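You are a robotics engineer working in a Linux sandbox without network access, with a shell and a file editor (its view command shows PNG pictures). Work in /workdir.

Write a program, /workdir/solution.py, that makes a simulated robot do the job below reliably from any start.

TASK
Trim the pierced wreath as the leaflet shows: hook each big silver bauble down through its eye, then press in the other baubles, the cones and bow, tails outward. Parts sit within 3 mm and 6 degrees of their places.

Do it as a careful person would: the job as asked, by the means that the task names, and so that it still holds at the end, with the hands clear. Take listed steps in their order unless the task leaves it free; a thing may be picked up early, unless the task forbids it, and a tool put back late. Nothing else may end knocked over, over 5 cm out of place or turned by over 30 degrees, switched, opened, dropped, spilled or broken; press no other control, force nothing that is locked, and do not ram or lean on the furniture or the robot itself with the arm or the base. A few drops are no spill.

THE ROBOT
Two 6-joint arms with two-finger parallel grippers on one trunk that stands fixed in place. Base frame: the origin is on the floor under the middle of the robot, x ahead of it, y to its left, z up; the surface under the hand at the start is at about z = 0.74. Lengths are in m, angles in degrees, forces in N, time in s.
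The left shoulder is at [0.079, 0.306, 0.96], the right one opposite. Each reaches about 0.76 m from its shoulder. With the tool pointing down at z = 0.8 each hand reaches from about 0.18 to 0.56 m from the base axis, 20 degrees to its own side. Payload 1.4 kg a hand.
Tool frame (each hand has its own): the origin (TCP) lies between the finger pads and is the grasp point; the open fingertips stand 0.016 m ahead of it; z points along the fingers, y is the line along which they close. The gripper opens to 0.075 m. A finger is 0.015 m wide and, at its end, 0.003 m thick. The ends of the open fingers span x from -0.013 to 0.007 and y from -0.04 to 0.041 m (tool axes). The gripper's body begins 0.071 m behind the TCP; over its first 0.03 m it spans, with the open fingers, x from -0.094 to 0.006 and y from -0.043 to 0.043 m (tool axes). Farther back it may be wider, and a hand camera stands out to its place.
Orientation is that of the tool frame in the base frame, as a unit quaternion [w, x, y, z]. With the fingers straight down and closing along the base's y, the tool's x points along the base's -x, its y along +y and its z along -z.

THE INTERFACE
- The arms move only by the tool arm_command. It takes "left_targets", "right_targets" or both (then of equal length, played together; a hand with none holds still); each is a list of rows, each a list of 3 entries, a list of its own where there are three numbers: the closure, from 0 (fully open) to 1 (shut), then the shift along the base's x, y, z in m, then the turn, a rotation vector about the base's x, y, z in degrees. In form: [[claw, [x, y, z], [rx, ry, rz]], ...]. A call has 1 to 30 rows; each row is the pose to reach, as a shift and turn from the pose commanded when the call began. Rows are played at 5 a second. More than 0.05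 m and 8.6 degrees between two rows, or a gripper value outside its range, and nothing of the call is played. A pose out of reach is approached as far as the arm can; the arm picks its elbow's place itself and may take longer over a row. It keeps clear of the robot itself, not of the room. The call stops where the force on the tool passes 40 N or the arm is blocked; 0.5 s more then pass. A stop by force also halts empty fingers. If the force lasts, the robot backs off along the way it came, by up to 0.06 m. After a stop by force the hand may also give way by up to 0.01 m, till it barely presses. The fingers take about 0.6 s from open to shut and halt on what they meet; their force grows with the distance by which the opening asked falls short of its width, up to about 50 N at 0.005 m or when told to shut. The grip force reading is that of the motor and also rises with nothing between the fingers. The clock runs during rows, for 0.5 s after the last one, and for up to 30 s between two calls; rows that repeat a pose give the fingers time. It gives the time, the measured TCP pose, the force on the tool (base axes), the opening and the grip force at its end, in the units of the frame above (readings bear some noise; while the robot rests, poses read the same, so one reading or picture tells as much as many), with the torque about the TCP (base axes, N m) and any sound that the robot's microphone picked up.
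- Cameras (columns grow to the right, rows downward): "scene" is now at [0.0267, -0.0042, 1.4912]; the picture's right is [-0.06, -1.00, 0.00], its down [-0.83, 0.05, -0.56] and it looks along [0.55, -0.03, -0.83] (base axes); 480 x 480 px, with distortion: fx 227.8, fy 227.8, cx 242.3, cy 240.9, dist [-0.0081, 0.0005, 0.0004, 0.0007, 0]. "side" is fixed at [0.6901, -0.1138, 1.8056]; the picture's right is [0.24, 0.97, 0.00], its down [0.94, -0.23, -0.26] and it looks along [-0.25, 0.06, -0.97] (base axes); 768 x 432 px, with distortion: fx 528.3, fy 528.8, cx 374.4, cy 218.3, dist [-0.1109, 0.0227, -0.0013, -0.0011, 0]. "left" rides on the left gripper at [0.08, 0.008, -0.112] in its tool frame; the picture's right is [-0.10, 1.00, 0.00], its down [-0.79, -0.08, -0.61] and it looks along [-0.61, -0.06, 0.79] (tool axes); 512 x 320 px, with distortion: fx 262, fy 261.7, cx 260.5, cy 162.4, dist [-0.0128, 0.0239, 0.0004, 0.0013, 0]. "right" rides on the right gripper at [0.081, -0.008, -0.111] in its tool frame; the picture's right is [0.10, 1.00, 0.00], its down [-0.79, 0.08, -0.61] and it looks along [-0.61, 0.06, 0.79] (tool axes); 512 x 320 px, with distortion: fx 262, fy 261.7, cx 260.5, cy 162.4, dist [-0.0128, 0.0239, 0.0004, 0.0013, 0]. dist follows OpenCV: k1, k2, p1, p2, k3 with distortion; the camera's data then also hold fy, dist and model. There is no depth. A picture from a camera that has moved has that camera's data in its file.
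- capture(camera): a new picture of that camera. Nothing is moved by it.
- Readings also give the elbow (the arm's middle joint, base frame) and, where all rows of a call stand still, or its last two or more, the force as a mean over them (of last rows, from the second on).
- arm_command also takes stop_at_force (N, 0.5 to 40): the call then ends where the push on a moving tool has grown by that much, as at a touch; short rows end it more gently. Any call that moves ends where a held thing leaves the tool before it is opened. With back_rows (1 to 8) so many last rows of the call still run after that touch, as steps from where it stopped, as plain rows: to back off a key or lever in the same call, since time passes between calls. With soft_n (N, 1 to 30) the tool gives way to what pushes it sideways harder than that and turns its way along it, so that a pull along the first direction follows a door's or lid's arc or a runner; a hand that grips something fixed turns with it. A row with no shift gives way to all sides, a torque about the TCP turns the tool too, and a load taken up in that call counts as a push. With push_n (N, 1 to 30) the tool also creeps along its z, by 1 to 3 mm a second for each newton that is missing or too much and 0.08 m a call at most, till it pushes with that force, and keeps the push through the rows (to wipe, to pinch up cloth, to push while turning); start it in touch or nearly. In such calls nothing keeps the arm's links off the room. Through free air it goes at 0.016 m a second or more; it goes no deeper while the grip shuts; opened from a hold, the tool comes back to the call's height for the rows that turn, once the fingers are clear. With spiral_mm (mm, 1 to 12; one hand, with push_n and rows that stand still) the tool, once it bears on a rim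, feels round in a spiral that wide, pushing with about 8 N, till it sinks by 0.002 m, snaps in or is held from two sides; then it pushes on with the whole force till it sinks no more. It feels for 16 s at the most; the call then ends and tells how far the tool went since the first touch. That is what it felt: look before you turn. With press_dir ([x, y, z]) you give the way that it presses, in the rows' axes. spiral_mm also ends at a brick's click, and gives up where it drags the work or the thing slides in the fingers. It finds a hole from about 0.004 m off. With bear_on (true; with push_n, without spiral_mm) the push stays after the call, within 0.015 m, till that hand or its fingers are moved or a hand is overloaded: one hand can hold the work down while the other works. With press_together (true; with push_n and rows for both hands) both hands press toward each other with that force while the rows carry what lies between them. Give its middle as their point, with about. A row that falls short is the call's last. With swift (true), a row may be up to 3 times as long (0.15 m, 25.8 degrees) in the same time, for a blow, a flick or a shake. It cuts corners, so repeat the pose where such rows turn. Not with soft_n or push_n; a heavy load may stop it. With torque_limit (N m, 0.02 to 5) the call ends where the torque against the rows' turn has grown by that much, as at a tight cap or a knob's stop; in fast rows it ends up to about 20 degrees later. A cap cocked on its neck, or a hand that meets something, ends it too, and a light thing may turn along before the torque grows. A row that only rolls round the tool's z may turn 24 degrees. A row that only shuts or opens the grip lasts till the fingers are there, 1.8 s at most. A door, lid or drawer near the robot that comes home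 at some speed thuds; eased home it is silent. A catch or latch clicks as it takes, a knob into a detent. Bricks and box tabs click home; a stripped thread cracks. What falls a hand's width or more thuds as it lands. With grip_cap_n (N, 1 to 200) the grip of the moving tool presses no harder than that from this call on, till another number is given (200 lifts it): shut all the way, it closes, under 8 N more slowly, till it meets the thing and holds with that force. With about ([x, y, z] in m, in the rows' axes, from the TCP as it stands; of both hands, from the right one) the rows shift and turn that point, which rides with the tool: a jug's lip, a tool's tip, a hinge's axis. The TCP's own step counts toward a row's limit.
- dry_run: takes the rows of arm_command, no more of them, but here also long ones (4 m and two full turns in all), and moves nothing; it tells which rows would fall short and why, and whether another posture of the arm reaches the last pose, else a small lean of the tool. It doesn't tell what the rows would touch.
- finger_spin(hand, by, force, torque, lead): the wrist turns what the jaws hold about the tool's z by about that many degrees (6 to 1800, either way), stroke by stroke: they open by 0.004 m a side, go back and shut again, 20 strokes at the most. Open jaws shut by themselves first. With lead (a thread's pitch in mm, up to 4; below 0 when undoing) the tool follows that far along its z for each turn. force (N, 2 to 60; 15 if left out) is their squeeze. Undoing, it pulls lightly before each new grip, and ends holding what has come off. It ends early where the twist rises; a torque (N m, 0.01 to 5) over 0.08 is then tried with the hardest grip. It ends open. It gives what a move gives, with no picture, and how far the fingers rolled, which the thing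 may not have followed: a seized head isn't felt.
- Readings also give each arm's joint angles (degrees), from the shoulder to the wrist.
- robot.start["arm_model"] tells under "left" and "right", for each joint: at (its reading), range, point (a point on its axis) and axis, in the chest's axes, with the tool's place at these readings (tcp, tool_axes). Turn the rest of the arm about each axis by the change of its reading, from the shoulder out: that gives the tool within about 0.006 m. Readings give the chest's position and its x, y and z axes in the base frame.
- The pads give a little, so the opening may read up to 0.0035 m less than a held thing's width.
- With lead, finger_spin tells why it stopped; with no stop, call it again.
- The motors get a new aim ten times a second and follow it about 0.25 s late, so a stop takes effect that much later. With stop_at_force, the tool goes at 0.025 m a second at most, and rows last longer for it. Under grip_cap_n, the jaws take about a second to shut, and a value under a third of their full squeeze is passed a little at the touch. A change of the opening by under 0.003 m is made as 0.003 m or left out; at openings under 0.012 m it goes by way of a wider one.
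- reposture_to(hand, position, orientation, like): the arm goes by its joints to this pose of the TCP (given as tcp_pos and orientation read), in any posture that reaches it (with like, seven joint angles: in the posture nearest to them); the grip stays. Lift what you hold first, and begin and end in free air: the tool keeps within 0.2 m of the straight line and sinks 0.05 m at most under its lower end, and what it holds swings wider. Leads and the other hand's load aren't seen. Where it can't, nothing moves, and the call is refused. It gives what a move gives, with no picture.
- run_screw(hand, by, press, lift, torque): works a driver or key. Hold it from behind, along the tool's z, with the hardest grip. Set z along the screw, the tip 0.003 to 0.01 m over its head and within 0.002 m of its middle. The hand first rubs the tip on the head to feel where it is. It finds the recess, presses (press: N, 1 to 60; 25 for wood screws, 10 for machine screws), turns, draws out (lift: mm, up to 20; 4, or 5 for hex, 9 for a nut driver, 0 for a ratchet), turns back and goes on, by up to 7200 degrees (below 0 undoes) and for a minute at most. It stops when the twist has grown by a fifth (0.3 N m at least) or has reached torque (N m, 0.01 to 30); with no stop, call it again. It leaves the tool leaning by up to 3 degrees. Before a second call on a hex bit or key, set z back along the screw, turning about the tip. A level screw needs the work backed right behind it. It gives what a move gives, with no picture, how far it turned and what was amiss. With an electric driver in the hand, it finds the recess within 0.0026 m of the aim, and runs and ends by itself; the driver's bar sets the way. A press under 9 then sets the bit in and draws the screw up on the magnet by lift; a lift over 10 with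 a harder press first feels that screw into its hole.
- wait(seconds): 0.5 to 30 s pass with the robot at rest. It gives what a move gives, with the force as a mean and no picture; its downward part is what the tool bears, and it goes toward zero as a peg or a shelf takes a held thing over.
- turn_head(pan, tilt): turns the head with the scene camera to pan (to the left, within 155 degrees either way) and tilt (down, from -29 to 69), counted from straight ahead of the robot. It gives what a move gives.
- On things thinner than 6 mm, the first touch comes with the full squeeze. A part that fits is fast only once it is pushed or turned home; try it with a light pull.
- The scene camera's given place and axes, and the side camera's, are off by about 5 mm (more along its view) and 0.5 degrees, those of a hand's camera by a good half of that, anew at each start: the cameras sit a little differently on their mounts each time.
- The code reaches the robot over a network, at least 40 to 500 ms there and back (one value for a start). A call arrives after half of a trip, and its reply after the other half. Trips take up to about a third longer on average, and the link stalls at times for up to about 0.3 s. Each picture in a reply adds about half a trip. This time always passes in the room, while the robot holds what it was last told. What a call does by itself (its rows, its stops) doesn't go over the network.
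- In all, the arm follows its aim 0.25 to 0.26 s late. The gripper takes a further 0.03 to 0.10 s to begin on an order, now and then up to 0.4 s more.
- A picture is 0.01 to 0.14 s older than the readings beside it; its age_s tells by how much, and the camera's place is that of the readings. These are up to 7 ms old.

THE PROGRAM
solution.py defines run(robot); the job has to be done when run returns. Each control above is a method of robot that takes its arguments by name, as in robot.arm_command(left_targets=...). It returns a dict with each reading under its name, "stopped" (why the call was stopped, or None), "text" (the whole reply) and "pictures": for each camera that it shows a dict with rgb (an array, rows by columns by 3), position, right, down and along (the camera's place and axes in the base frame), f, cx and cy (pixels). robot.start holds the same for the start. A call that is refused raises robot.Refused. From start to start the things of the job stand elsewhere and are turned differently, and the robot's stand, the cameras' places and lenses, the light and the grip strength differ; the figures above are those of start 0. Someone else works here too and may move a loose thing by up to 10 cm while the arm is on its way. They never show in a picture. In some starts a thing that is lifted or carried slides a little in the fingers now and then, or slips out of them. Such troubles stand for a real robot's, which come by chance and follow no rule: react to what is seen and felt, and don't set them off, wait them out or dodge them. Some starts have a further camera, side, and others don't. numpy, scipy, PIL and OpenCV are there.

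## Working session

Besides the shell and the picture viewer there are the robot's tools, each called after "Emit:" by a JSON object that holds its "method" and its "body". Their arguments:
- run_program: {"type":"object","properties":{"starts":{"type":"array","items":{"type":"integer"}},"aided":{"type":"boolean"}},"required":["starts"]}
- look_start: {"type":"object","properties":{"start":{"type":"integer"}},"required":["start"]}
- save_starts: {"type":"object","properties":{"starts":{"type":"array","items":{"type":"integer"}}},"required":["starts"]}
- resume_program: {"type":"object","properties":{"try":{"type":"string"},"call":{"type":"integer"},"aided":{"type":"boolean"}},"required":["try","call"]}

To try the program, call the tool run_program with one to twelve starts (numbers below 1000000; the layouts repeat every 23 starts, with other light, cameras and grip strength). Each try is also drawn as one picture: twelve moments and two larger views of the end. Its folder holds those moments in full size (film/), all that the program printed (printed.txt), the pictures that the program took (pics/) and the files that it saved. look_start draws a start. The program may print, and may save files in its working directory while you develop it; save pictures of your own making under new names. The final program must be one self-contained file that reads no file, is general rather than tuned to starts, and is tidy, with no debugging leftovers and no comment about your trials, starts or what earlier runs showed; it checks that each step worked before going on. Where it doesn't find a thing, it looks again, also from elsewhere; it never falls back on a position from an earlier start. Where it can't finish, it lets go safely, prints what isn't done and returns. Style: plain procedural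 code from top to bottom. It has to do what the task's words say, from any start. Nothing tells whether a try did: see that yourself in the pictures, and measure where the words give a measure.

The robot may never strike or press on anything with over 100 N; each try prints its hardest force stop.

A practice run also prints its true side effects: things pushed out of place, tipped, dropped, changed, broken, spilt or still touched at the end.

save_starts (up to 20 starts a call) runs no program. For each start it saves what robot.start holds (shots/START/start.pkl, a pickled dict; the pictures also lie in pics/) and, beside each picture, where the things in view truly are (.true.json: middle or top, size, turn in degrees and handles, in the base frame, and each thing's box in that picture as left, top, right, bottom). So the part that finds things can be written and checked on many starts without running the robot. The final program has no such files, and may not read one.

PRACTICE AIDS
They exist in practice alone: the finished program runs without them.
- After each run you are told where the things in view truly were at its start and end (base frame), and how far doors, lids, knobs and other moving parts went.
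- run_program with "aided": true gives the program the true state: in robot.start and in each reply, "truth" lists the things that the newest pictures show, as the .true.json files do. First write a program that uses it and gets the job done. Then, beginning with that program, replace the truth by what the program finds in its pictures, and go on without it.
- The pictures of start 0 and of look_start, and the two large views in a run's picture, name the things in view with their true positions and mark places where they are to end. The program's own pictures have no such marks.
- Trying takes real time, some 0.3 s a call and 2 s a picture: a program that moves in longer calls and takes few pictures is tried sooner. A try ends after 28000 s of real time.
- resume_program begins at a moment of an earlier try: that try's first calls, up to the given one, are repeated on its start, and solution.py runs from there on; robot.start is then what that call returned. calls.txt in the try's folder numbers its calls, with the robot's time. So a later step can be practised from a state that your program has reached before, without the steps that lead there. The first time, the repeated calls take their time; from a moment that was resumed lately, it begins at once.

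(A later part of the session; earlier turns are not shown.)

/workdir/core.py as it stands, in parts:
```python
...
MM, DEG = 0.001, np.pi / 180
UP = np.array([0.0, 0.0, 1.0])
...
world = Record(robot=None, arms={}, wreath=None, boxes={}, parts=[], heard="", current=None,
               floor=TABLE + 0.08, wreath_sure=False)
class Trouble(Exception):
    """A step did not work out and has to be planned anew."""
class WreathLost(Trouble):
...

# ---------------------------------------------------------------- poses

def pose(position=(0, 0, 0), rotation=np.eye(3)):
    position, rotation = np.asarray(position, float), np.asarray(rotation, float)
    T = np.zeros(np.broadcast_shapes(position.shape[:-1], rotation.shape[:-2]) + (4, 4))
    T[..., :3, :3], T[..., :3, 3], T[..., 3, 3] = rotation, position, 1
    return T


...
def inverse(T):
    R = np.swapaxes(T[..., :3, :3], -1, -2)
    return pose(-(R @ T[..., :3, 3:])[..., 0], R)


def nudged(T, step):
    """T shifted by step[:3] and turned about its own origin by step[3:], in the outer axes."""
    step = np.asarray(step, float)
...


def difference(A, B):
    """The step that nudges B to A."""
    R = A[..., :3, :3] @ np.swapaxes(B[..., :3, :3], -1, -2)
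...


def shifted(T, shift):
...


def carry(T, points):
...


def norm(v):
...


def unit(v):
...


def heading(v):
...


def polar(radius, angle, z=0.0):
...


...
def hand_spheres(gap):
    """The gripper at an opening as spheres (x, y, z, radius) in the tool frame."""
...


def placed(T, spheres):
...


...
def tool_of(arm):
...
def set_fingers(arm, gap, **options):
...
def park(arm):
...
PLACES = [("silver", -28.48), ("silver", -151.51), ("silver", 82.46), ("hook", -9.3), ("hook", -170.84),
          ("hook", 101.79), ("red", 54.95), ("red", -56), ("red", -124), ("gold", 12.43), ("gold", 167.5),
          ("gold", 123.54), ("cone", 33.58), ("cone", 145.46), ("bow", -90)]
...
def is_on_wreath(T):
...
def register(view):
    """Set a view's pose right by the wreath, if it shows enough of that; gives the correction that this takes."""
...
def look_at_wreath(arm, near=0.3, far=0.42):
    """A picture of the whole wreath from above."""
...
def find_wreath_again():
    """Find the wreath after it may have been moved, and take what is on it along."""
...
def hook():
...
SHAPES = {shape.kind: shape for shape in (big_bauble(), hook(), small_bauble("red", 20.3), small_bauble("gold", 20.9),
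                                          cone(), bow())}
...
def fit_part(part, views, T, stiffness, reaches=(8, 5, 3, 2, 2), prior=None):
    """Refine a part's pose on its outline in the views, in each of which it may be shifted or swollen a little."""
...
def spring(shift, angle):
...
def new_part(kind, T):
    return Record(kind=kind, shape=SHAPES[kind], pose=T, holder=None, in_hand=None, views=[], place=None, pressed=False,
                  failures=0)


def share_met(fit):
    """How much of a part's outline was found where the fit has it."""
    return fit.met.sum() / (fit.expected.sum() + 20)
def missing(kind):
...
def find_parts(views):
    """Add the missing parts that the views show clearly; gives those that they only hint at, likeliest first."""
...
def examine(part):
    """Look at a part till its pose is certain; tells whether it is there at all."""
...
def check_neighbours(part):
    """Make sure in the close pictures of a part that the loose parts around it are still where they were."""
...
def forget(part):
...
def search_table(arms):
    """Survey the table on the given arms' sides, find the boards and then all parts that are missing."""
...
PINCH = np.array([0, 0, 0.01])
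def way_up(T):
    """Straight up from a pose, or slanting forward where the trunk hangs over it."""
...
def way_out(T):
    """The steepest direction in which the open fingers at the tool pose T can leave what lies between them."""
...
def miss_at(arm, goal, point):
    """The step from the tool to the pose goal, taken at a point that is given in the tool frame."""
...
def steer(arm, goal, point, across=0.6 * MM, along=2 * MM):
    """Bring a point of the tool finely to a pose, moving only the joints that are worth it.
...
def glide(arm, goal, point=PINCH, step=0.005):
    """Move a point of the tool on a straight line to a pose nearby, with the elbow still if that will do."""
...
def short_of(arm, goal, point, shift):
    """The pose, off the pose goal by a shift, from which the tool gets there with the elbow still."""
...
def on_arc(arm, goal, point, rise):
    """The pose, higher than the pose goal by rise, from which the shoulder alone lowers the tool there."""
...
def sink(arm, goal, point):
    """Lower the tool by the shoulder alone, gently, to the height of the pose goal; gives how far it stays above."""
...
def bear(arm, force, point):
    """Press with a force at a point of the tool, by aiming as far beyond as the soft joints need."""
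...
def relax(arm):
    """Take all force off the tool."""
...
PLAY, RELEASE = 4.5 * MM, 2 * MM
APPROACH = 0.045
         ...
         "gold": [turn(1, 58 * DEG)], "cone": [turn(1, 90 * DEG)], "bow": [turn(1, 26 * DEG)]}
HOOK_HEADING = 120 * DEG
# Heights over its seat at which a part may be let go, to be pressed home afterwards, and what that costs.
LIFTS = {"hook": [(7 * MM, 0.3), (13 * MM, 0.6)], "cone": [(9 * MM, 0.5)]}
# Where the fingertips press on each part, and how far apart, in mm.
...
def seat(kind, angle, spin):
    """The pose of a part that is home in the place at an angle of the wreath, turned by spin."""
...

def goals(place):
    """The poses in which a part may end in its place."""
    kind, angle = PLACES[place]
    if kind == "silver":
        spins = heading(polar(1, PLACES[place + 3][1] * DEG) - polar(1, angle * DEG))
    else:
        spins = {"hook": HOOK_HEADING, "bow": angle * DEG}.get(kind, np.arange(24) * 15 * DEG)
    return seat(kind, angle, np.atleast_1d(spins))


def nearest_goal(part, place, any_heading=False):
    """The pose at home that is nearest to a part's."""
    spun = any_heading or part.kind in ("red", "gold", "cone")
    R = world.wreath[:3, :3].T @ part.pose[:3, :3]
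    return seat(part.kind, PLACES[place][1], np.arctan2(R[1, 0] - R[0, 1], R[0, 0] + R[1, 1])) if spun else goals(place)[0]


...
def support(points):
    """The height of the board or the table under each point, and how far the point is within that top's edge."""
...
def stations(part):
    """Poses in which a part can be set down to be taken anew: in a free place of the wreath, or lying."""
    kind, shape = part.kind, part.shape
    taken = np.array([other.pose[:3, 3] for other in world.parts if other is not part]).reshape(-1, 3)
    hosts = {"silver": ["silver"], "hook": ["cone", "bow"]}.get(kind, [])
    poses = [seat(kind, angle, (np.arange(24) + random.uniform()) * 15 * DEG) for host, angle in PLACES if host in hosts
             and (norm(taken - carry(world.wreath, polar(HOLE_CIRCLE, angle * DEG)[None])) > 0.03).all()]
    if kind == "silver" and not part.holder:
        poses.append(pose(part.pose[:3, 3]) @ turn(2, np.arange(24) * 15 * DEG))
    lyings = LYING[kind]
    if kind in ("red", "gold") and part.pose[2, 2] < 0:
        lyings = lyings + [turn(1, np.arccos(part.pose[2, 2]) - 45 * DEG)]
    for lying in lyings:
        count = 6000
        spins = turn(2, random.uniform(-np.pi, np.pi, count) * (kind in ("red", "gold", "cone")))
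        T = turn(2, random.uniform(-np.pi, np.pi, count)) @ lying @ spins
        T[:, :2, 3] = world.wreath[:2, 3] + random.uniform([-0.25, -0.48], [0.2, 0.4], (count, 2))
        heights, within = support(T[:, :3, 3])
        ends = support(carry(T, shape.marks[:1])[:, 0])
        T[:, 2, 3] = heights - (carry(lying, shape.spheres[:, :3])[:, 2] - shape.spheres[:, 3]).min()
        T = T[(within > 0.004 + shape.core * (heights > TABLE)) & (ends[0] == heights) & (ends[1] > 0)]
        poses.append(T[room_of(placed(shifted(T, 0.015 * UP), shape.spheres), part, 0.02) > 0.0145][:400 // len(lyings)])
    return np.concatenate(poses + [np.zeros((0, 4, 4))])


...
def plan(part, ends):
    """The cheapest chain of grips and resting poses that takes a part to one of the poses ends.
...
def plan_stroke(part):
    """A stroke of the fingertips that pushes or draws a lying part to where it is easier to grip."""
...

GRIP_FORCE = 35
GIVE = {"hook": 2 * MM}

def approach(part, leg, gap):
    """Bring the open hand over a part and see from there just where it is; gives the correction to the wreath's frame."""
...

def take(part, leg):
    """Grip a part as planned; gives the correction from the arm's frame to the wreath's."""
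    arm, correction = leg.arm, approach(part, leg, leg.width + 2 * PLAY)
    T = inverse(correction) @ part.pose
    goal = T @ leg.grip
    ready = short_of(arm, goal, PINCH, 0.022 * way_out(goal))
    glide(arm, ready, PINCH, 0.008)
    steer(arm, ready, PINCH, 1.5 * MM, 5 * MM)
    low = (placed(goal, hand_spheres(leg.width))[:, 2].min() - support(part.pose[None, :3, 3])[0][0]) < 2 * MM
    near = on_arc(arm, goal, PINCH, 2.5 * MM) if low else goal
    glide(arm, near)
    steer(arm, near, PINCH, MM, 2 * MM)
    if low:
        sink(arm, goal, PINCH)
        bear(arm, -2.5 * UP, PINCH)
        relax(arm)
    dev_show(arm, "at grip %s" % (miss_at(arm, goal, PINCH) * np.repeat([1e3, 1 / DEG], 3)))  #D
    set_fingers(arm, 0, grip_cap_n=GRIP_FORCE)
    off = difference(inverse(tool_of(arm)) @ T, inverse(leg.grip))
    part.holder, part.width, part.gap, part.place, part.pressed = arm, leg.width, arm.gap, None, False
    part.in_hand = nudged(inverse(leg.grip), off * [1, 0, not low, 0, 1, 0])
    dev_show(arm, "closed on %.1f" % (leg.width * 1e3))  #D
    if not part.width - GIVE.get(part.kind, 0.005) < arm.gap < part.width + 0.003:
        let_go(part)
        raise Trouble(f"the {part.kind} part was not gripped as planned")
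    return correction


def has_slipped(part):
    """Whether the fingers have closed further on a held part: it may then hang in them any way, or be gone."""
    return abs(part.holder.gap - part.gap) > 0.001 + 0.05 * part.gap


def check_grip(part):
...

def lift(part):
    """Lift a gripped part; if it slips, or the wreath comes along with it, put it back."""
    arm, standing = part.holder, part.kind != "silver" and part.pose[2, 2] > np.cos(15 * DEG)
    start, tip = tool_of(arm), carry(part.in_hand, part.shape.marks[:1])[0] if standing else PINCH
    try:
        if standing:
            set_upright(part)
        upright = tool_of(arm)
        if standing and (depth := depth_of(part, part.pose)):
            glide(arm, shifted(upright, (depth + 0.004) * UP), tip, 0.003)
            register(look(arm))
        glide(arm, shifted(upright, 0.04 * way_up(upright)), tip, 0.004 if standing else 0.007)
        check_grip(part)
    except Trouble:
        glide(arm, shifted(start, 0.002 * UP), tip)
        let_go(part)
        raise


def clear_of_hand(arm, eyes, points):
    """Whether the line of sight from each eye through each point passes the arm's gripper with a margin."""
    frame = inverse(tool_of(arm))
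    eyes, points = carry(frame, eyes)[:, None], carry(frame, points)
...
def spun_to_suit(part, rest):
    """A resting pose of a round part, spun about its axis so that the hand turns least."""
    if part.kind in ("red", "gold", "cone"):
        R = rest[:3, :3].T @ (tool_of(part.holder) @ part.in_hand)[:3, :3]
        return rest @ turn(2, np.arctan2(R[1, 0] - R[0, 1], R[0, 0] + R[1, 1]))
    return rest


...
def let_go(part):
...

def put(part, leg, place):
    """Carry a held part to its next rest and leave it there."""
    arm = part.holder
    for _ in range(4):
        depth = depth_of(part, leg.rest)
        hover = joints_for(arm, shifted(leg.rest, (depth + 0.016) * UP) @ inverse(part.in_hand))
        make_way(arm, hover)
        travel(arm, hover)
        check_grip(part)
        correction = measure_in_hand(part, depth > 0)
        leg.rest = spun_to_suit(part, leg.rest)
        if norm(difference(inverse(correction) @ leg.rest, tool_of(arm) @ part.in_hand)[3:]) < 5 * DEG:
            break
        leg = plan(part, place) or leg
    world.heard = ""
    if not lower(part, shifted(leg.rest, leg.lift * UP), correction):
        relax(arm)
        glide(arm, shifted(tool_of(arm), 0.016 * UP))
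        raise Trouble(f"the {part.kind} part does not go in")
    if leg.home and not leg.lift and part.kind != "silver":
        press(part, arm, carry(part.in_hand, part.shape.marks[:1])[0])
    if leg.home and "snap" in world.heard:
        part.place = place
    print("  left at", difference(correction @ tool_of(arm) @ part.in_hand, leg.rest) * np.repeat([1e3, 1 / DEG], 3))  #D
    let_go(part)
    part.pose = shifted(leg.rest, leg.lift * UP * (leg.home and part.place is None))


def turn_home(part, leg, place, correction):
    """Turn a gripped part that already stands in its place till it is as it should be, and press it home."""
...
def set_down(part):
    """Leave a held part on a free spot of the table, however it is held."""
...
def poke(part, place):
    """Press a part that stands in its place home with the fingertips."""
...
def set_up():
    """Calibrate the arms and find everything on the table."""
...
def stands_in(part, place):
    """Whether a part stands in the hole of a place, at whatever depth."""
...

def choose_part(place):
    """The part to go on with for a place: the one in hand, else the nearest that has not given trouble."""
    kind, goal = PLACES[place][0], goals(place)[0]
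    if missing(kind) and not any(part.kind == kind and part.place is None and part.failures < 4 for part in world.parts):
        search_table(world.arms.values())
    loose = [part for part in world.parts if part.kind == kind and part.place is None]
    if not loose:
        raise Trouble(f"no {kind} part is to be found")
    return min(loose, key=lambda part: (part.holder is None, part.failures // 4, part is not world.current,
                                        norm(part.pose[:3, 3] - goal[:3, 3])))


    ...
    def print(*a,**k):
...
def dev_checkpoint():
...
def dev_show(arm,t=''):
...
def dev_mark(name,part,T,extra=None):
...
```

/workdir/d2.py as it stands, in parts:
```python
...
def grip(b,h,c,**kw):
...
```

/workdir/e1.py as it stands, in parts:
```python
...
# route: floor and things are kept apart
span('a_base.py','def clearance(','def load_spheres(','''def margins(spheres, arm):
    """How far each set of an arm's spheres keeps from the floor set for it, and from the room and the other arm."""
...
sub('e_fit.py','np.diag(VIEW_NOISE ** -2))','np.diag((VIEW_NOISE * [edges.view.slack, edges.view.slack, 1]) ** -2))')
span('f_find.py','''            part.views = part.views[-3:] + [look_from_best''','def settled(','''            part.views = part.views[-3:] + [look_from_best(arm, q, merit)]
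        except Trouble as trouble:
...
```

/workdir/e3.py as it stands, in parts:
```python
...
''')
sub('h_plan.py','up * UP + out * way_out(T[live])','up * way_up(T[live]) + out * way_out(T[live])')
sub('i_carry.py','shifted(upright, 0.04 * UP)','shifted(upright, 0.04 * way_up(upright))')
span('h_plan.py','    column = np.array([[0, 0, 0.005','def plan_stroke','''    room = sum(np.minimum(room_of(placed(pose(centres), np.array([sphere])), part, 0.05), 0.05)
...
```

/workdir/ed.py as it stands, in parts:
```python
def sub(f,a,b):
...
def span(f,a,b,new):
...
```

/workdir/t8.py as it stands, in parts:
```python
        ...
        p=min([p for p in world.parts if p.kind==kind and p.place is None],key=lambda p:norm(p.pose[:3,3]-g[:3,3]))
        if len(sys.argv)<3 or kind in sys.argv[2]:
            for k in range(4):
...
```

```bash
cd /workdir && sed -e 's/^ORDER=.*/ORDER=eval(sys.argv[3])/' -e 's/len(sys.argv)<3 or kind in sys.argv\[2\]/kind in sys.argv[2]/' t8.py > t9.py && (timeout 570 python3 t9.py 0,1,2,3,4,5,6,7,8,9,10,11 cone "list(range(15))" > v/c1.txt 2>&1 & timeout 570 python3 t9.py 12,13,14,15,16,17,18,19,20,21,22 cone "list(range(15))" > v/c2.txt 2>&1; wait); cat v/c1.txt v/c2.txt | cut -c1-200; echo; grep cone v/cover.txt | cut -c1-60 | head -50
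```

```text
0 12 cone [ 0.66 -0.21]  no plan 9 at start 0 436 at goal 9181 9776 grips 2658 edges 168612
  stroke right merit 4.03 square 0.82 cost 0.18 tilt 27 [-11.97  32.89   0.  ] [  9.79 -26.52   6.34] 89
0 12 cone [ 0.65 -0.17]  plan cost 8.61 rounds 25 edges 179390 legs [('R', 4, 23, -1, 1.8), ('R', 4, 40, 0, 1.7), ('R', 26, 38, -1, 2.1), ('R', 26, 53, 9, 2.9)]
0 13 cone [ 0.37 -0.43]  plan cost 8.06 rounds 45 edges 169676 legs [('R', 26, 9, -1, 1.3), ('R', 26, 7, 0, 1.2), ('R', 26, 31, -1, 1.7), ('R', 26, 59, 9, 3.9)]
1 12 cone [ 0.34 -0.13]  plan cost 2.11 rounds 2 edges 151703 legs [('R', 26, 18, -1, 1.1), ('R', 26, 23, 0, 1.1)]
1 13 cone [ 0.47 -0.31]  plan cost 6.58 rounds 13 edges 198609 legs [('R', 26, 3, -1, 1.0), ('R', 26, 2, 0, 1.0), ('L', 26, 61, -1, 2.1), ('L', 26, 29, 0, 2.4)]
2 12 cone [ 0.49 -0.27]  plan cost 7.37 rounds 27 edges 195952 legs [('R', 4, 16, -1, 1.6), ('R', 4, 24, 0, 1.6), ('R', 26, 41, -1, 1.9), ('R', 26, 49, 9, 2.3)]
2 13 cone [ 0.6  -0.31]  plan cost 7.51 rounds 25 edges 189082 legs [('R', 26, 10, -1, 1.6), ('R', 26, 5, 0, 1.1), ('R', 26, 33, -1, 1.5), ('R', 26, 57, 9, 3.3)]
3 12 cone [ 0.73 -0.29]  plan cost 9.66 rounds 33 edges 98886 legs [('R', 4, 41, -1, 1.8), ('R', 4, 42, 0, 2.0), ('L', 26, 37, -1, 2.4), ('L', 26, 53, 9, 3.5)]
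3 13 cone [ 0.34 -0.21]  plan cost 6.45 rounds 55 edges 181439 legs [('R', 26, 9, -1, 1.4), ('R', 26, 5, 0, 1.1), ('R', 26, 47, -1, 1.8), ('R', 26, 43, 0, 2.2)]
4 12 cone [ 0.49 -0.16]  plan cost 7.23 rounds 21 edges 184814 legs [('R', 4, 20, -1, 1.5), ('R', 4, 25, 0, 1.6), ('R', 26, 39, -1, 1.5), ('R', 26, 51, 9, 2.6)]
4 13 cone [ 0.64 -0.2 ]  plan cost 7.40 rounds 27 edges 190560 legs [('R', 4, 27, -1, 1.7), ('R', 4, 15, 0, 1.5), ('L', 26, 51, -1, 2.1), ('L', 26, 39, 0, 2.1)]
5 12 cone [ 0.66 -0.42]  plan cost 7.24 rounds 26 edges 181027 legs [('R', 4, 24, -1, 1.6), ('R', 4, 16, 0, 1.5), ('R', 26, 39, -1, 1.6), ('R', 26, 51, 9, 2.5)]
5 13 cone [ 0.52 -0.5 ]  plan cost 5.86 rounds 14 edges 183974 legs [('R', 26, 34, -1, 2.0), ('R', 26, 56, 9, 3.8)]
6 12 cone [ 0.55 -0.1 ]  plan cost 10.04 rounds 70 edges 162002 legs [('R', 26, 3, -1, 1.2), ('R', 26, 4, 0, 1.0), ('R', 4, 60, -1, 2.2), ('R', 4, 3, 0, 1.5), ('R', 26, 44, -1, 1.7), ('R', 26, 46, 9, 
6 13 cone [ 0.58 -0.32]  plan cost 8.62 rounds 37 edges 173871 legs [('R', 26, 15, -1, 1.2), ('R', 26, 16, 0, 2.2), ('L', 26, 60, -1, 2.0), ('L', 26, 30, 9, 3.2)]
7 12 cone [ 0.66 -0.38]  plan cost 7.60 rounds 24 edges 162468 legs [('R', 4, 34, -1, 1.7), ('R', 4, 36, 0, 1.7), ('R', 26, 38, -1, 1.5), ('R', 26, 52, 9, 2.7)]
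7 13 cone [ 0.38 -0.49]  plan cost 6.90 rounds 28 edges 187738 legs [('R', 26, 4, -1, 1.1), ('R', 26, 12, 0, 1.5), ('R', 26, 41, -1, 2.0), ('R', 26, 49, 9, 2.4)]
8 12 cone [ 0.6  -0.17]  plan cost 8.82 rounds 29 edges 190069 legs [('R', 4, 33, -1, 2.1), ('R', 4, 32, 0, 1.6), ('R', 26, 41, -1, 1.7), ('R', 26, 49, 9, 3.3)]
8 13 cone [ 0.65 -0.4 ]  plan cost 8.73 rounds 32 edges 172943 legs [('R', 4, 10, -1, 1.6), ('R', 4, 35, 0, 1.6), ('R', 26, 34, -1, 1.7), ('R', 26, 56, 9, 3.8)]
9 12 cone [ 0.46 -0.12]  plan cost 8.17 rounds 21 edges 201461 legs [('L', 4, 43, -1, 2.6), ('L', 4, 12, 0, 1.5), ('L', 26, 45, -1, 1.9), ('L', 26, 45, 9, 2.2)]
9 13 cone [ 0.3  -0.11]  plan cost 7.22 rounds 42 edges 179849 legs [('L', 4, 19, -1, 1.7), ('L', 4, 15, 0, 1.5), ('L', 26, 48, -1, 1.7), ('L', 26, 42, 0, 2.3)]
10 12 cone [ 0.52 -0.48]  plan cost 6.79 rounds 35 edges 187451 legs [('R', 26, 7, -1, 1.2), ('R', 26, 5, 0, 1.1), ('R', 26, 50, -1, 1.7), ('R', 26, 40, 0, 2.8)]
10 13 cone [ 0.44 -0.49]  plan cost 7.50 rounds 41 edges 204199 legs [('R', 26, 8, -1, 1.4), ('R', 26, 8, 0, 1.3), ('R', 26, 42, -1, 2.0), ('R', 26, 48, 9, 2.8)]
11 12 cone [ 0.74 -0.31]  plan cost 8.65 rounds 19 edges 128274 legs [('R', 4, 48, -1, 2.7), ('R', 4, 34, 0, 1.7), ('R', 26, 40, -1, 1.8), ('R', 26, 50, 9, 2.5)]
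11 13 cone [ 0.54 -0.43]  plan cost 8.75 rounds 47 edges 169561 legs [('R', 26, 7, -1, 1.1), ('R', 26, 15, 0, 2.0), ('R', 26, 44, -1, 2.2), ('R', 26, 46, 9, 3.4)]
12 12 cone [ 0.69 -0.23]  plan cost 11.05 rounds 47 edges 123722 legs [('R', 4, 45, -1, 2.6), ('R', 4, 37, 0, 1.9), ('R', 26, 9, -1, 1.3), ('R', 26, 10, 0, 1.2), ('R', 26, 47, -1, 1.9), ('R', 26, 43, 
12 13 cone [ 0.56 -0.35]  plan cost 6.52 rounds 29 edges 187414 legs [('R', 26, 3, -1, 1.0), ('R', 26, 2, 0, 1.0), ('L', 26, 50, -1, 2.2), ('L', 26, 40, 0, 2.3)]
13 12 cone [ 0.43 -0.26]  plan cost 7.66 rounds 38 edges 173086 legs [('R', 4, 11, -1, 1.5), ('R', 4, 13, 0, 1.5), ('R', 26, 38, -1, 1.7), ('R', 26, 52, 9, 2.9)]
13 13 cone [ 0.19 -0.4 ]  no plan 12 at start 0 484 at goal 33294 34015 grips 2687 edges 178909
13 13 FAILED there is no way to move the cone part
14 12 cone [ 0.41 -0.05]  plan cost 7.17 rounds 23 edges 183257 legs [('R', 26, 9, -1, 1.5), ('R', 26, 9, 0, 1.3), ('R', 26, 44, -1, 2.1), ('R', 26, 46, 9, 2.3)]
14 13 cone [ 0.33 -0.18]  plan cost 6.56 rounds 16 edges 186816 legs [('L', 4, 16, -1, 1.6), ('L', 4, 23, 0, 1.6), ('L', 26, 47, -1, 1.6), ('L', 26, 43, 0, 1.8)]
15 12 cone [ 0.32 -0.29]  plan cost 7.74 rounds 27 edges 194961 legs [('R', 4, 13, -1, 1.5), ('R', 4, 25, 0, 1.6), ('R', 26, 35, -1, 1.6), ('R', 26, 55, 9, 3.0)]
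15 13 cone [ 0.37 -0.36]  plan cost 6.24 rounds 24 edges 186614 legs [('R', 26, 3, -1, 1.0), ('R', 26, 2, 0, 1.0), ('L', 26, 45, -1, 1.7), ('L', 26, 45, 0, 2.5)]
16 12 cone [ 0.29 -0.4 ]  no plan 13 at start 0 435 at goal 26635 27703 grips 2656 edges 184210
  stroke right merit 3.37 square 0.96 cost 0.54 tilt 1 [ 75.18 -27.36   0.  ] [-21.     7.38   3.77] 36
16 12 cone [ 0.37 -0.42]  plan cost 6.49 rounds 33 edges 183521 legs [('R', 26, 3, -1, 1.0), ('R', 26, 2, 0, 1.0), ('R', 26, 39, -1, 1.8), ('R', 26, 51, 9, 2.7)]
16 13 cone [ 0.27 -0.44]  plan cost 6.53 rounds 37 edges 190943 legs [('R', 26, 8, -1, 1.1), ('R', 26, 8, 0, 1.2), ('R', 26, 45, -1, 2.1), ('R', 26, 46, 9, 2.2)]
17 12 cone [ 0.47 -0.32]  plan cost 2.03 rounds 3 edges 149174 legs [('R', 26, 9, -1, 1.0), ('R', 26, 9, 0, 1.0)]
17 13 cone [ 0.23 -0.26]  plan cost 7.25 rounds 22 edges 206056 legs [('R', 4, 19, -1, 1.5), ('R', 4, 9, 0, 1.5), ('L', 26, 61, -1, 2.1), ('L', 26, 29, 0, 2.1)]
18 12 cone [ 0.61 -0.18]  plan cost 8.16 rounds 28 edges 188824 legs [('R', 4, 27, -1, 1.7), ('R', 4, 25, 0, 1.6), ('R', 26, 40, -1, 2.4), ('R', 26, 50, 9, 2.6)]
18 13 cone [ 0.42 -0.34]  plan cost 6.20 rounds 25 edges 186391 legs [('R', 26, 4, -1, 1.1), ('R', 26, 4, 0, 1.1), ('L', 26, 61, -1, 1.9), ('L', 26, 29, 0, 2.1)]
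19 12 cone [ 0.57 -0.21]  plan cost 2.20 rounds 2 edges 121517 legs [('R', 26, 31, -1, 1.1), ('R', 26, 31, 0, 1.1)]
19 13 cone [ 0.74 -0.31]  plan cost 8.95 rounds 26 edges 168640 legs [('R', 4, 47, -1, 2.4), ('R', 4, 42, 0, 1.8), ('L', 26, 45, -1, 2.5), ('L', 26, 45, 9, 2.2)]
20 12 cone [ 0.39 -0.11]  plan cost 7.12 rounds 23 edges 204671 legs [('R', 4, 12, -1, 1.5), ('R', 4, 12, 0, 1.5), ('R', 26, 39, -1, 1.7), ('R', 26, 51, 9, 2.4)]
20 13 cone [ 0.5  -0.34]  plan cost 7.20 rounds 45 edges 210735 legs [('R', 4, 20, -1, 1.6), ('R', 4, 21, 0, 1.6), ('L', 26, 45, -1, 1.6), ('L', 26, 45, 0, 2.5)]
21 12 cone [ 0.54 -0.26]  plan cost 7.47 rounds 29 edges 151429 legs [('R', 4, 13, -1, 1.5), ('R', 4, 30, 0, 1.6), ('R', 26, 45, -1, 2.1), ('R', 26, 45, 9, 2.2)]
21 13 cone [ 0.39 -0.51]  plan cost 6.91 rounds 18 edges 156833 legs [('R', 26, 9, -1, 1.3), ('R', 26, 7, 0, 1.0), ('R', 26, 33, -1, 1.4), ('R', 26, 57, 9, 3.2)]
22 12 cone [ 0.33 -0.16]  plan cost 7.42 rounds 52 edges 213096 legs [('R', 4, 29, -1, 1.7), ('R', 4, 12, 0, 1.8), ('R', 26, 46, -1, 1.7), ('R', 26, 44, 9, 2.2)]
22 13 cone [ 0.43 -0.36]  plan cost 5.65 rounds 45 edges 234057 legs [('R', 26, 5, -1, 1.0), ('R', 26, 7, 0, 1.1), ('R', 26, 44, -1, 1.6), ('R', 26, 46, 0, 1.9)]

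0 12 cone [ 0.66 -0.21]  no plan 6 at start 0 462 at goal 96
0 12 cone [ 0.65 -0.17]  plan cost 7.44 rounds 11 edges 1341
0 13 cone [ 0.37 -0.43]  plan cost 4.80 rounds 4 edges 12906
1 12 cone [ 0.34 -0.13]  plan cost 2.11 rounds 1 edges 12731
1 13 cone [ 0.47 -0.31]  plan cost 5.64 rounds 13 edges 1782
2 12 cone [ 0.49 -0.27]  plan cost 6.63 rounds 17 edges 1702
2 13 cone [ 0.6  -0.31]  plan cost 7.86 rounds 25 edges 1720
3 12 cone [ 0.73 -0.29]  plan cost 7.28 rounds 6 edges 82310
3 13 cone [ 0.34 -0.21]  plan cost 5.11 rounds 20 edges 1417
4 12 cone [ 0.49 -0.16]  plan cost 5.90 rounds 12 edges 1606
4 13 cone [ 0.64 -0.2 ]  plan cost 6.56 rounds 16 edges 1576
5 12 cone [ 0.66 -0.42]  plan cost 5.86 rounds 11 edges 1671
5 13 cone [ 0.52 -0.5 ]  plan cost 4.21 rounds 1 edges 15087
6 12 cone [ 0.55 -0.1 ]  plan cost 5.29 rounds 7 edges 13639
6 13 cone [ 0.58 -0.32]  plan cost 6.05 rounds 10 edges 1531
7 12 cone [ 0.66 -0.38]  plan cost 7.23 rounds 18 edges 1537
7 13 cone [ 0.38 -0.49]  plan cost 6.22 rounds 20 edges 1836
8 12 cone [ 0.6  -0.17]  plan cost 7.64 rounds 9 edges 15411
8 13 cone [ 0.65 -0.4 ]  plan cost 6.88 rounds 12 edges 1406
9 12 cone [ 0.46 -0.12]  plan cost 7.53 rounds 14 edges 1708
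9 13 cone [ 0.3  -0.11]  plan cost 6.21 rounds 26 edges 1432
10 12 cone [ 0.52 -0.48]  plan cost 4.14 rounds 2 edges 1537
10 13 cone [ 0.44 -0.49]  plan cost 6.15 rounds 17 edges 155
11 12 cone [ 0.74 -0.31]  plan cost 8.62 rounds 7 edges 1025
11 13 cone [ 0.54 -0.43]  plan cost 6.43 rounds 14 edges 141
12 12 cone [ 0.69 -0.23]  plan cost 9.03 rounds 14 edges 992
12 13 cone [ 0.56 -0.35]  plan cost 6.26 rounds 20 edges 143
13 12 cone [ 0.43 -0.26]  plan cost 6.17 rounds 21 edges 173
13 13 cone [ 0.19 -0.4 ]  no plan 11 at start 0 473 at goal 
13 13 cone [ 0.19 -0.48]  plan cost 5.75 rounds 12 edges 178
14 12 cone [ 0.41 -0.05]  plan cost 3.60 rounds 1 edges 1407
14 13 cone [ 0.33 -0.18]  plan cost 6.05 rounds 13 edges 152
15 12 cone [ 0.32 -0.29]  plan cost 6.32 rounds 16 edges 181
15 13 cone [ 0.37 -0.36]  plan cost 5.32 rounds 12 edges 159
16 12 cone [ 0.29 -0.4 ]  no plan 10 at start 0 471 at goal 
16 12 cone [ 0.33 -0.41]  plan cost 6.29 rounds 22 edges 172
16 13 cone [ 0.27 -0.44]  plan cost 5.67 rounds 26 edges 187
17 12 cone [ 0.47 -0.32]  plan cost 2.00 rounds 1 edges 1365
17 13 cone [ 0.23 -0.26]  plan cost 7.04 rounds 16 edges 169
18 12 cone [ 0.61 -0.18]  plan cost 6.19 rounds 11 edges 161
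18 13 cone [ 0.42 -0.34]  plan cost 5.89 rounds 16 edges 164
19 12 cone [ 0.57 -0.21]  plan cost 2.19 rounds 1 edges 8255
19 13 cone [ 0.74 -0.31]  plan cost 7.71 rounds 10 edges 114
20 12 cone [ 0.39 -0.11]  plan cost 6.44 rounds 15 edges 158
20 13 cone [ 0.5  -0.34]  plan cost 5.65 rounds 14 edges 170
21 12 cone [ 0.54 -0.26]  plan cost 6.82 rounds 20 edges 137
21 13 cone [ 0.39 -0.51]  plan cost 6.21 rounds 12 edges 136
22 12 cone [ 0.33 -0.16]  plan cost 5.87 rounds 29 edges 167
22 13 cone [ 0.43 -0.36]  plan cost 5.08 rounds 27 edges 193
```

```bash
cd /workdir && cat > e4.py <<'EOF'
from ed import *
sub('h_plan.py','''def goals(place):
    """The poses in which a part may end in its place."""
    kind, angle = PLACES[place]
    if kind == "silver":
        spins = heading(polar(1, PLACES[place + 3][1] * DEG) - polar(1, angle * DEG))
    else:
        spins = {"hook": HOOK_HEADING, "bow": angle * DEG}.get(kind, np.arange(24) * 15 * DEG)
    return seat(kind, angle, np.atleast_1d(spins))
''','''def goals(place, any_heading=False):
    """The poses in which a part may end in its place."""
    kind, angle = PLACES[place]
    if any_heading or kind in ROUND:
        return seat(kind, angle, np.arange(24) * 15 * DEG)
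    if kind == "silver":
        return seat(kind, angle, heading(polar(1, PLACES[place + 3][1] * DEG) - polar(1, angle * DEG)))[None]
    return seat(kind, angle, HOOK_HEADING if kind == "hook" else angle * DEG)[None]
''')
sub('h_plan.py','HOOK_HEADING = 120 * DEG\n','HOOK_HEADING = 120 * DEG\nROUND = ("red", "gold", "cone")\n')
sub('h_plan.py','spun = any_heading or part.kind in ("red", "gold", "cone")','spun = any_heading or part.kind in ROUND')
sub('h_plan.py','(kind in ("red", "gold", "cone")))','(kind in ROUND))')
sub('i_carry.py','if part.kind in ("red", "gold", "cone"):','if part.kind in ROUND:')
span('i_carry.py','def take(part, leg):','def has_slipped','''def reach_in(arm, goal, low):
    """Bring the hand from over a pose into it; where that is low, down till the fingertips touch."""
    ready = short_of(arm, goal, PINCH, 0.022 * way_out(goal))
    glide(arm, ready, PINCH, 0.008)
    steer(arm, ready, PINCH, 1.5 * MM, 5 * MM)
    near = on_arc(arm, goal, PINCH, 2.5 * MM) if low else goal
    glide(arm, near)
    steer(arm, near, PINCH, MM, 2 * MM)
    if low:
        sink(arm, goal, PINCH)
        bear(arm, -2.5 * UP, PINCH)
        relax(arm)
    dev_show(arm, "at grip %s" % (miss_at(arm, goal, PINCH) * np.repeat([1e3, 1 / DEG], 3)))  #D


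def is_low(part, leg):
    """Whether the fingertips come down on what the part lies on."""
    return placed(part.pose @ leg.grip, hand_spheres(leg.width))[:, 2].min() - support(part.pose[None, :3, 3])[0][0] < 2 * MM


def is_askew(leg):
    return norm(difference(leg.grip, leg.squared)[3:]) > 3 * DEG


def take(part, leg):
    """Grip a part as planned; gives the correction from the arm's frame to the wreath's."""
    arm, correction = leg.arm, approach(part, leg, leg.width + 2 * PLAY)
    T, low = inverse(correction) @ part.pose, is_low(part, leg)
    reach_in(arm, T @ leg.grip, low)
    set_fingers(arm, 0, grip_cap_n=LIGHT_GRIP if is_askew(leg) else FIRM_GRIP)
    off = difference(inverse(tool_of(arm)) @ T, inverse(leg.grip))
    part.holder, part.width, part.gap = arm, leg.width, arm.gap
    part.in_hand = nudged(inverse(leg.grip), off * [1, 0, not low, 0, 1, 0])
    dev_show(arm, "closed on %.1f" % (leg.width * 1e3))  #D
    if not part.width - GIVE.get(part.kind, 0.005) < arm.gap < part.width + 0.003 + 0.002 * is_askew(leg):
        let_go(part)
        raise Trouble(f"the {part.kind} part was not gripped as planned")
    return correction


def rake(part):
    """Push or draw a lying part with the fingertips to where it is easier to grip."""
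    leg = plan_stroke(part)
    approach(part, leg, leg.width)
    start, low, way = part.pose @ leg.grip, is_low(part, leg), unit(leg.shift)
    reach_in(leg.arm, start, low)
    for share in (0.34, 0.67, 1):
        glide(leg.arm, shifted(start, share * (leg.shift + 4 * MM * way) - low * MM * UP), PINCH, 0.004)
    part.pose, end = shifted(part.pose, leg.shift), tool_of(leg.arm)
    dev_show(leg.arm, "raked")  #D
    glide(leg.arm, shifted(end, 0.01 * way_up(end) - 0.003 * way))
    glide(leg.arm, shifted(end, APPROACH * way_up(end)), PINCH, 0.008)


''')
sub('i_carry.py','GRIP_FORCE = 35\n','FIRM_GRIP, LIGHT_GRIP = 35, 8\n')
sub('i_carry.py','def lift(part):','def lift(part, leg):')
sub('i_carry.py','''        glide(arm, shifted(upright, 0.04 * way_up(upright)), tip, 0.004 if standing else 0.007)
        check_grip(part)
    except Trouble:
        glide(arm, shifted(start, 0.002 * UP), tip)
        let_go(part)
        raise
''','''        glide(arm, shifted(upright, 0.04 * way_up(upright)), tip, 0.004 if standing else 0.007)
        if is_askew(leg):
            set_fingers(arm, 0, grip_cap_n=FIRM_GRIP)
            part.gap, part.in_hand = max(arm.gap, part.width - 0.002), inverse(leg.squared)
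        check_grip(part)
    except Trouble:
        glide(arm, shifted(start, 0.002 * UP), tip)
        let_go(part)
        raise
    part.pressed = False
''')
sub('i_carry.py','''def put(part, leg, place):
    """Carry a held part to its next rest and leave it there."""''','''def put(part, leg, place, ends):
    """Carry a held part to its next rest on the way to one of the poses ends, and leave it there."""''')
sub('i_carry.py','''        leg = plan(part, place) or leg
''','''        leg = plan(part, ends) or leg
    if leg.home and part.kind == "hook":
        check_eye(part, place - 3)
''')
sub('i_carry.py','''def put(part, leg''','''def check_eye(hook, place):
    """Make sure in the pictures of a held hook that the eye of the bauble in a place still lies over the hole."""
    fit = fit_part(part_at(place), hook.views, goals(place)[0], spring(MM, [3 * DEG, 3 * DEG, 10 * DEG]))
    off = carry(fit.pose, SHAPES["silver"].marks)[0] - carry(goals(place)[0], SHAPES["silver"].marks)[0]
    print("  eye", off * 1e3, fit.met, fit.expected)  #D
    if fit.expected[1:].sum() > 30 and (fit.met[1:].sum() < 0.2 * fit.expected[1:].sum() or norm(off) > 4 * MM):
        if not part_at(place).doubted:
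            part_at(place).doubted, part_at(place).place = True, None
            set_down(hook)
            raise Trouble("the silver bauble's eye is not over the hole")


def put(part, leg''')
sub('f_find.py','''pressed=False,
                  failures=0)''','''pressed=False,
                  doubted=False, failures=0, strokes=0)


def part_at(place):
    return next((part for part in world.parts if part.place == place), None)''')
span('j_job.py','def choose_part(place):',None,'''def is_fast(part, place):
    """Whether a part has been pressed or hooked into a place, so that the wreath would come along with it."""
    return stands_in(part, place) and (part_at(place + 3) is not None if part.kind == "silver" else part.pressed)


def is_home(part, place):
    off = difference(part.pose, nearest_goal(part, place, part.kind == "hook"))
    if part.kind == "silver":
        return norm(off[:3]) < 3 * MM and norm(off[3:]) < (5 if is_fast(part, place) else 3) * DEG
    return part.pressed and abs(off[2]) < 2 * MM and norm(off[:2]) < 3.5 * MM and norm(off[3:]) < 6 * DEG


def free_parts(place):
    """The parts that may go to a place: of its kind and not in another place of that kind."""
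    kind = PLACES[place][0]
    others = [other for other, (host, _) in enumerate(PLACES) if host == kind != "silver" and other != place]
    return [part for part in world.parts if part.kind == kind and part.place is None
            and (part.holder or not any(stands_in(part, other) for other in others))]


def choose_part(place):
    """The part to go on with for a place: the one in hand, else the nearest that has not given trouble."""
    kind, goal = PLACES[place][0], goals(place)[0]
    if missing(kind) and not any(part.holder or part.failures < 4 for part in free_parts(place)):
        search_table(world.arms.values())
    if not free_parts(place):
        raise Hopeless(f"no {kind} part is to be found")
    return min(free_parts(place), key=lambda part: (part.holder is None, not stands_in(part, place), part.failures // 4,
                                                    part is not world.current, norm(part.pose[:3, 3] - goal[:3, 3])))


def find_way(part, place):
    """The next leg toward a place and the poses in which the part may end; a hook's heading is given up last."""
    for ends in [goals(place)] * 2 + [goals(place, True)] * (part.kind == "hook"):
        if leg := plan(part, ends):
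            return leg, ends
    return None, None


def advance(place):
    """Take the next step toward filling a place."""
    part = world.current = choose_part(place)
    near = False
    if part.holder and has_slipped(part):
        set_down(part)
    if not part.holder:
        if not examine(part):
            forget(part)
            find_parts(part.views)
            raise Trouble(f"the {part.kind} part is not where it was")
        off = difference(part.pose, nearest_goal(part, place))
        near = stands_in(part, place) and norm(off[3:]) < 40 * DEG
        print("  off", off * np.repeat([1e3, 1 / DEG], 3), stands_in(part, place))  #D
        dev_mark("seen", part, part.pose)  #D
        if is_home(part, place):
            part.place = place
            return
        if stands_in(part, place) and part.kind != "silver" and (abs(off[5]) < 4 * DEG or part.pressed or part.failures > 2):
            return poke(part, place)
        check_neighbours(part)
    leg, ends = find_way(part, place)
    if not part.holder and stands_in(part, place) and part.kind == "hook" and (leg is None or len(ends) > 1):
        return poke(part, place)
    if not part.holder and part.strokes < 3 and not is_on_wreath(part.pose) and (leg is None or part.failures > 2 + part.strokes):
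        part.strokes += 1
        return rake(part)
    if leg is None or not part.holder and is_fast(part, place) and not (near and leg.home):
        free_hands()
        raise Trouble(f"there is no way to bring the {part.kind} part to its place")
    if not part.holder:
        correction = take(part, leg)
        if near and leg.home:
            return turn_home(part, leg, place, correction)
        lift(part, leg)
    put(part, leg, place, ends)


def fill(place):
    """Work on a place till its part is home, as long as there is hope."""
    for _ in range(12):
        if part_at(place) or PLACES[place][0] == "hook" and not part_at(place - 3):
            break
        print("STEP place", place, "n", world.robot.n, "t %.0f" % world.robot.clock)  #D
        try:
            try:
                advance(place)
                world.wreath_sure = False
            except WreathLost as trouble:
                print(trouble)
                find_wreath_again()
        except Hopeless as trouble:
            print(trouble)
            break
        except Trouble as trouble:
            print(trouble)
            if world.current:
                world.current.failures += 1
        dev_checkpoint()  #D
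    free_hands()


def free_hands():
    """Set down whatever is held, or let it go where it is if there is no way to a free spot."""
    for part in world.parts:
        for attempts_left in range(3, -1, -1):
            try:
                if part.holder:
                    set_down(part) if attempts_left else let_go(part)
            except Trouble as trouble:
                print(trouble)


def inspect():
    """Look over the wreath; a part that does not show as it should is taken as not placed."""
    views = []
    for arm in [*world.arms.values()] * 2:
        views.append(look_at_wreath(arm, 0.24, 0.34))
        register(views[-1])
    for part in world.parts:
        if part.place is not None:
            home = nearest_goal(part, part.place, part.kind == "hook")
            fit = fit_part(part, views, home, spring(1.5 * MM, 3 * DEG), (4, 3, 2, 2))
            off = difference(fit.pose, home)
            print("  inspect", part.place, part.kind, off * np.repeat([1e3, 1 / DEG], 3), fit.met, fit.expected)  #D
            if fit.met.sum() < 0.35 * fit.expected.sum() or norm(off[:3]) > 3 * MM or norm(off[3:]) > 5 * DEG:
                part.place = None


def trim(count):
    """Fill the first so many places in their order, and go over them again while some are left."""
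    for _ in range(3):
        for place in range(count):
            fill(place)


def run(robot):
    world.robot = robot
    try:
        set_up()
        do_job()
    except Trouble as trouble:
        print(trouble)
    free_hands()
    for arm in world.arms.values():
        try:
            park(arm)
        except Trouble as trouble:
            print(trouble)
    for place, (kind, angle) in enumerate(PLACES):
        if not part_at(place):
            print(f"Not done: the {kind} part at {angle:.0f} degrees on the wreath.")


def do_job():
    trim(6)
    trim(len(PLACES))
    try:
        inspect()
    except WreathLost:
        find_wreath_again()
        inspect()
    trim(len(PLACES))
''')
sub('a_base.py','''# ---------------------------------------------------------------- poses''','''class Hopeless(Trouble):
    """There is no use in trying again for now."""


# ---------------------------------------------------------------- poses''')
EOF
python3 e4.py && python3 build.py && python3 -c "import core" && python3 -m pyflakes core.py 2>/dev/null | head
```

```text
(no output)
```

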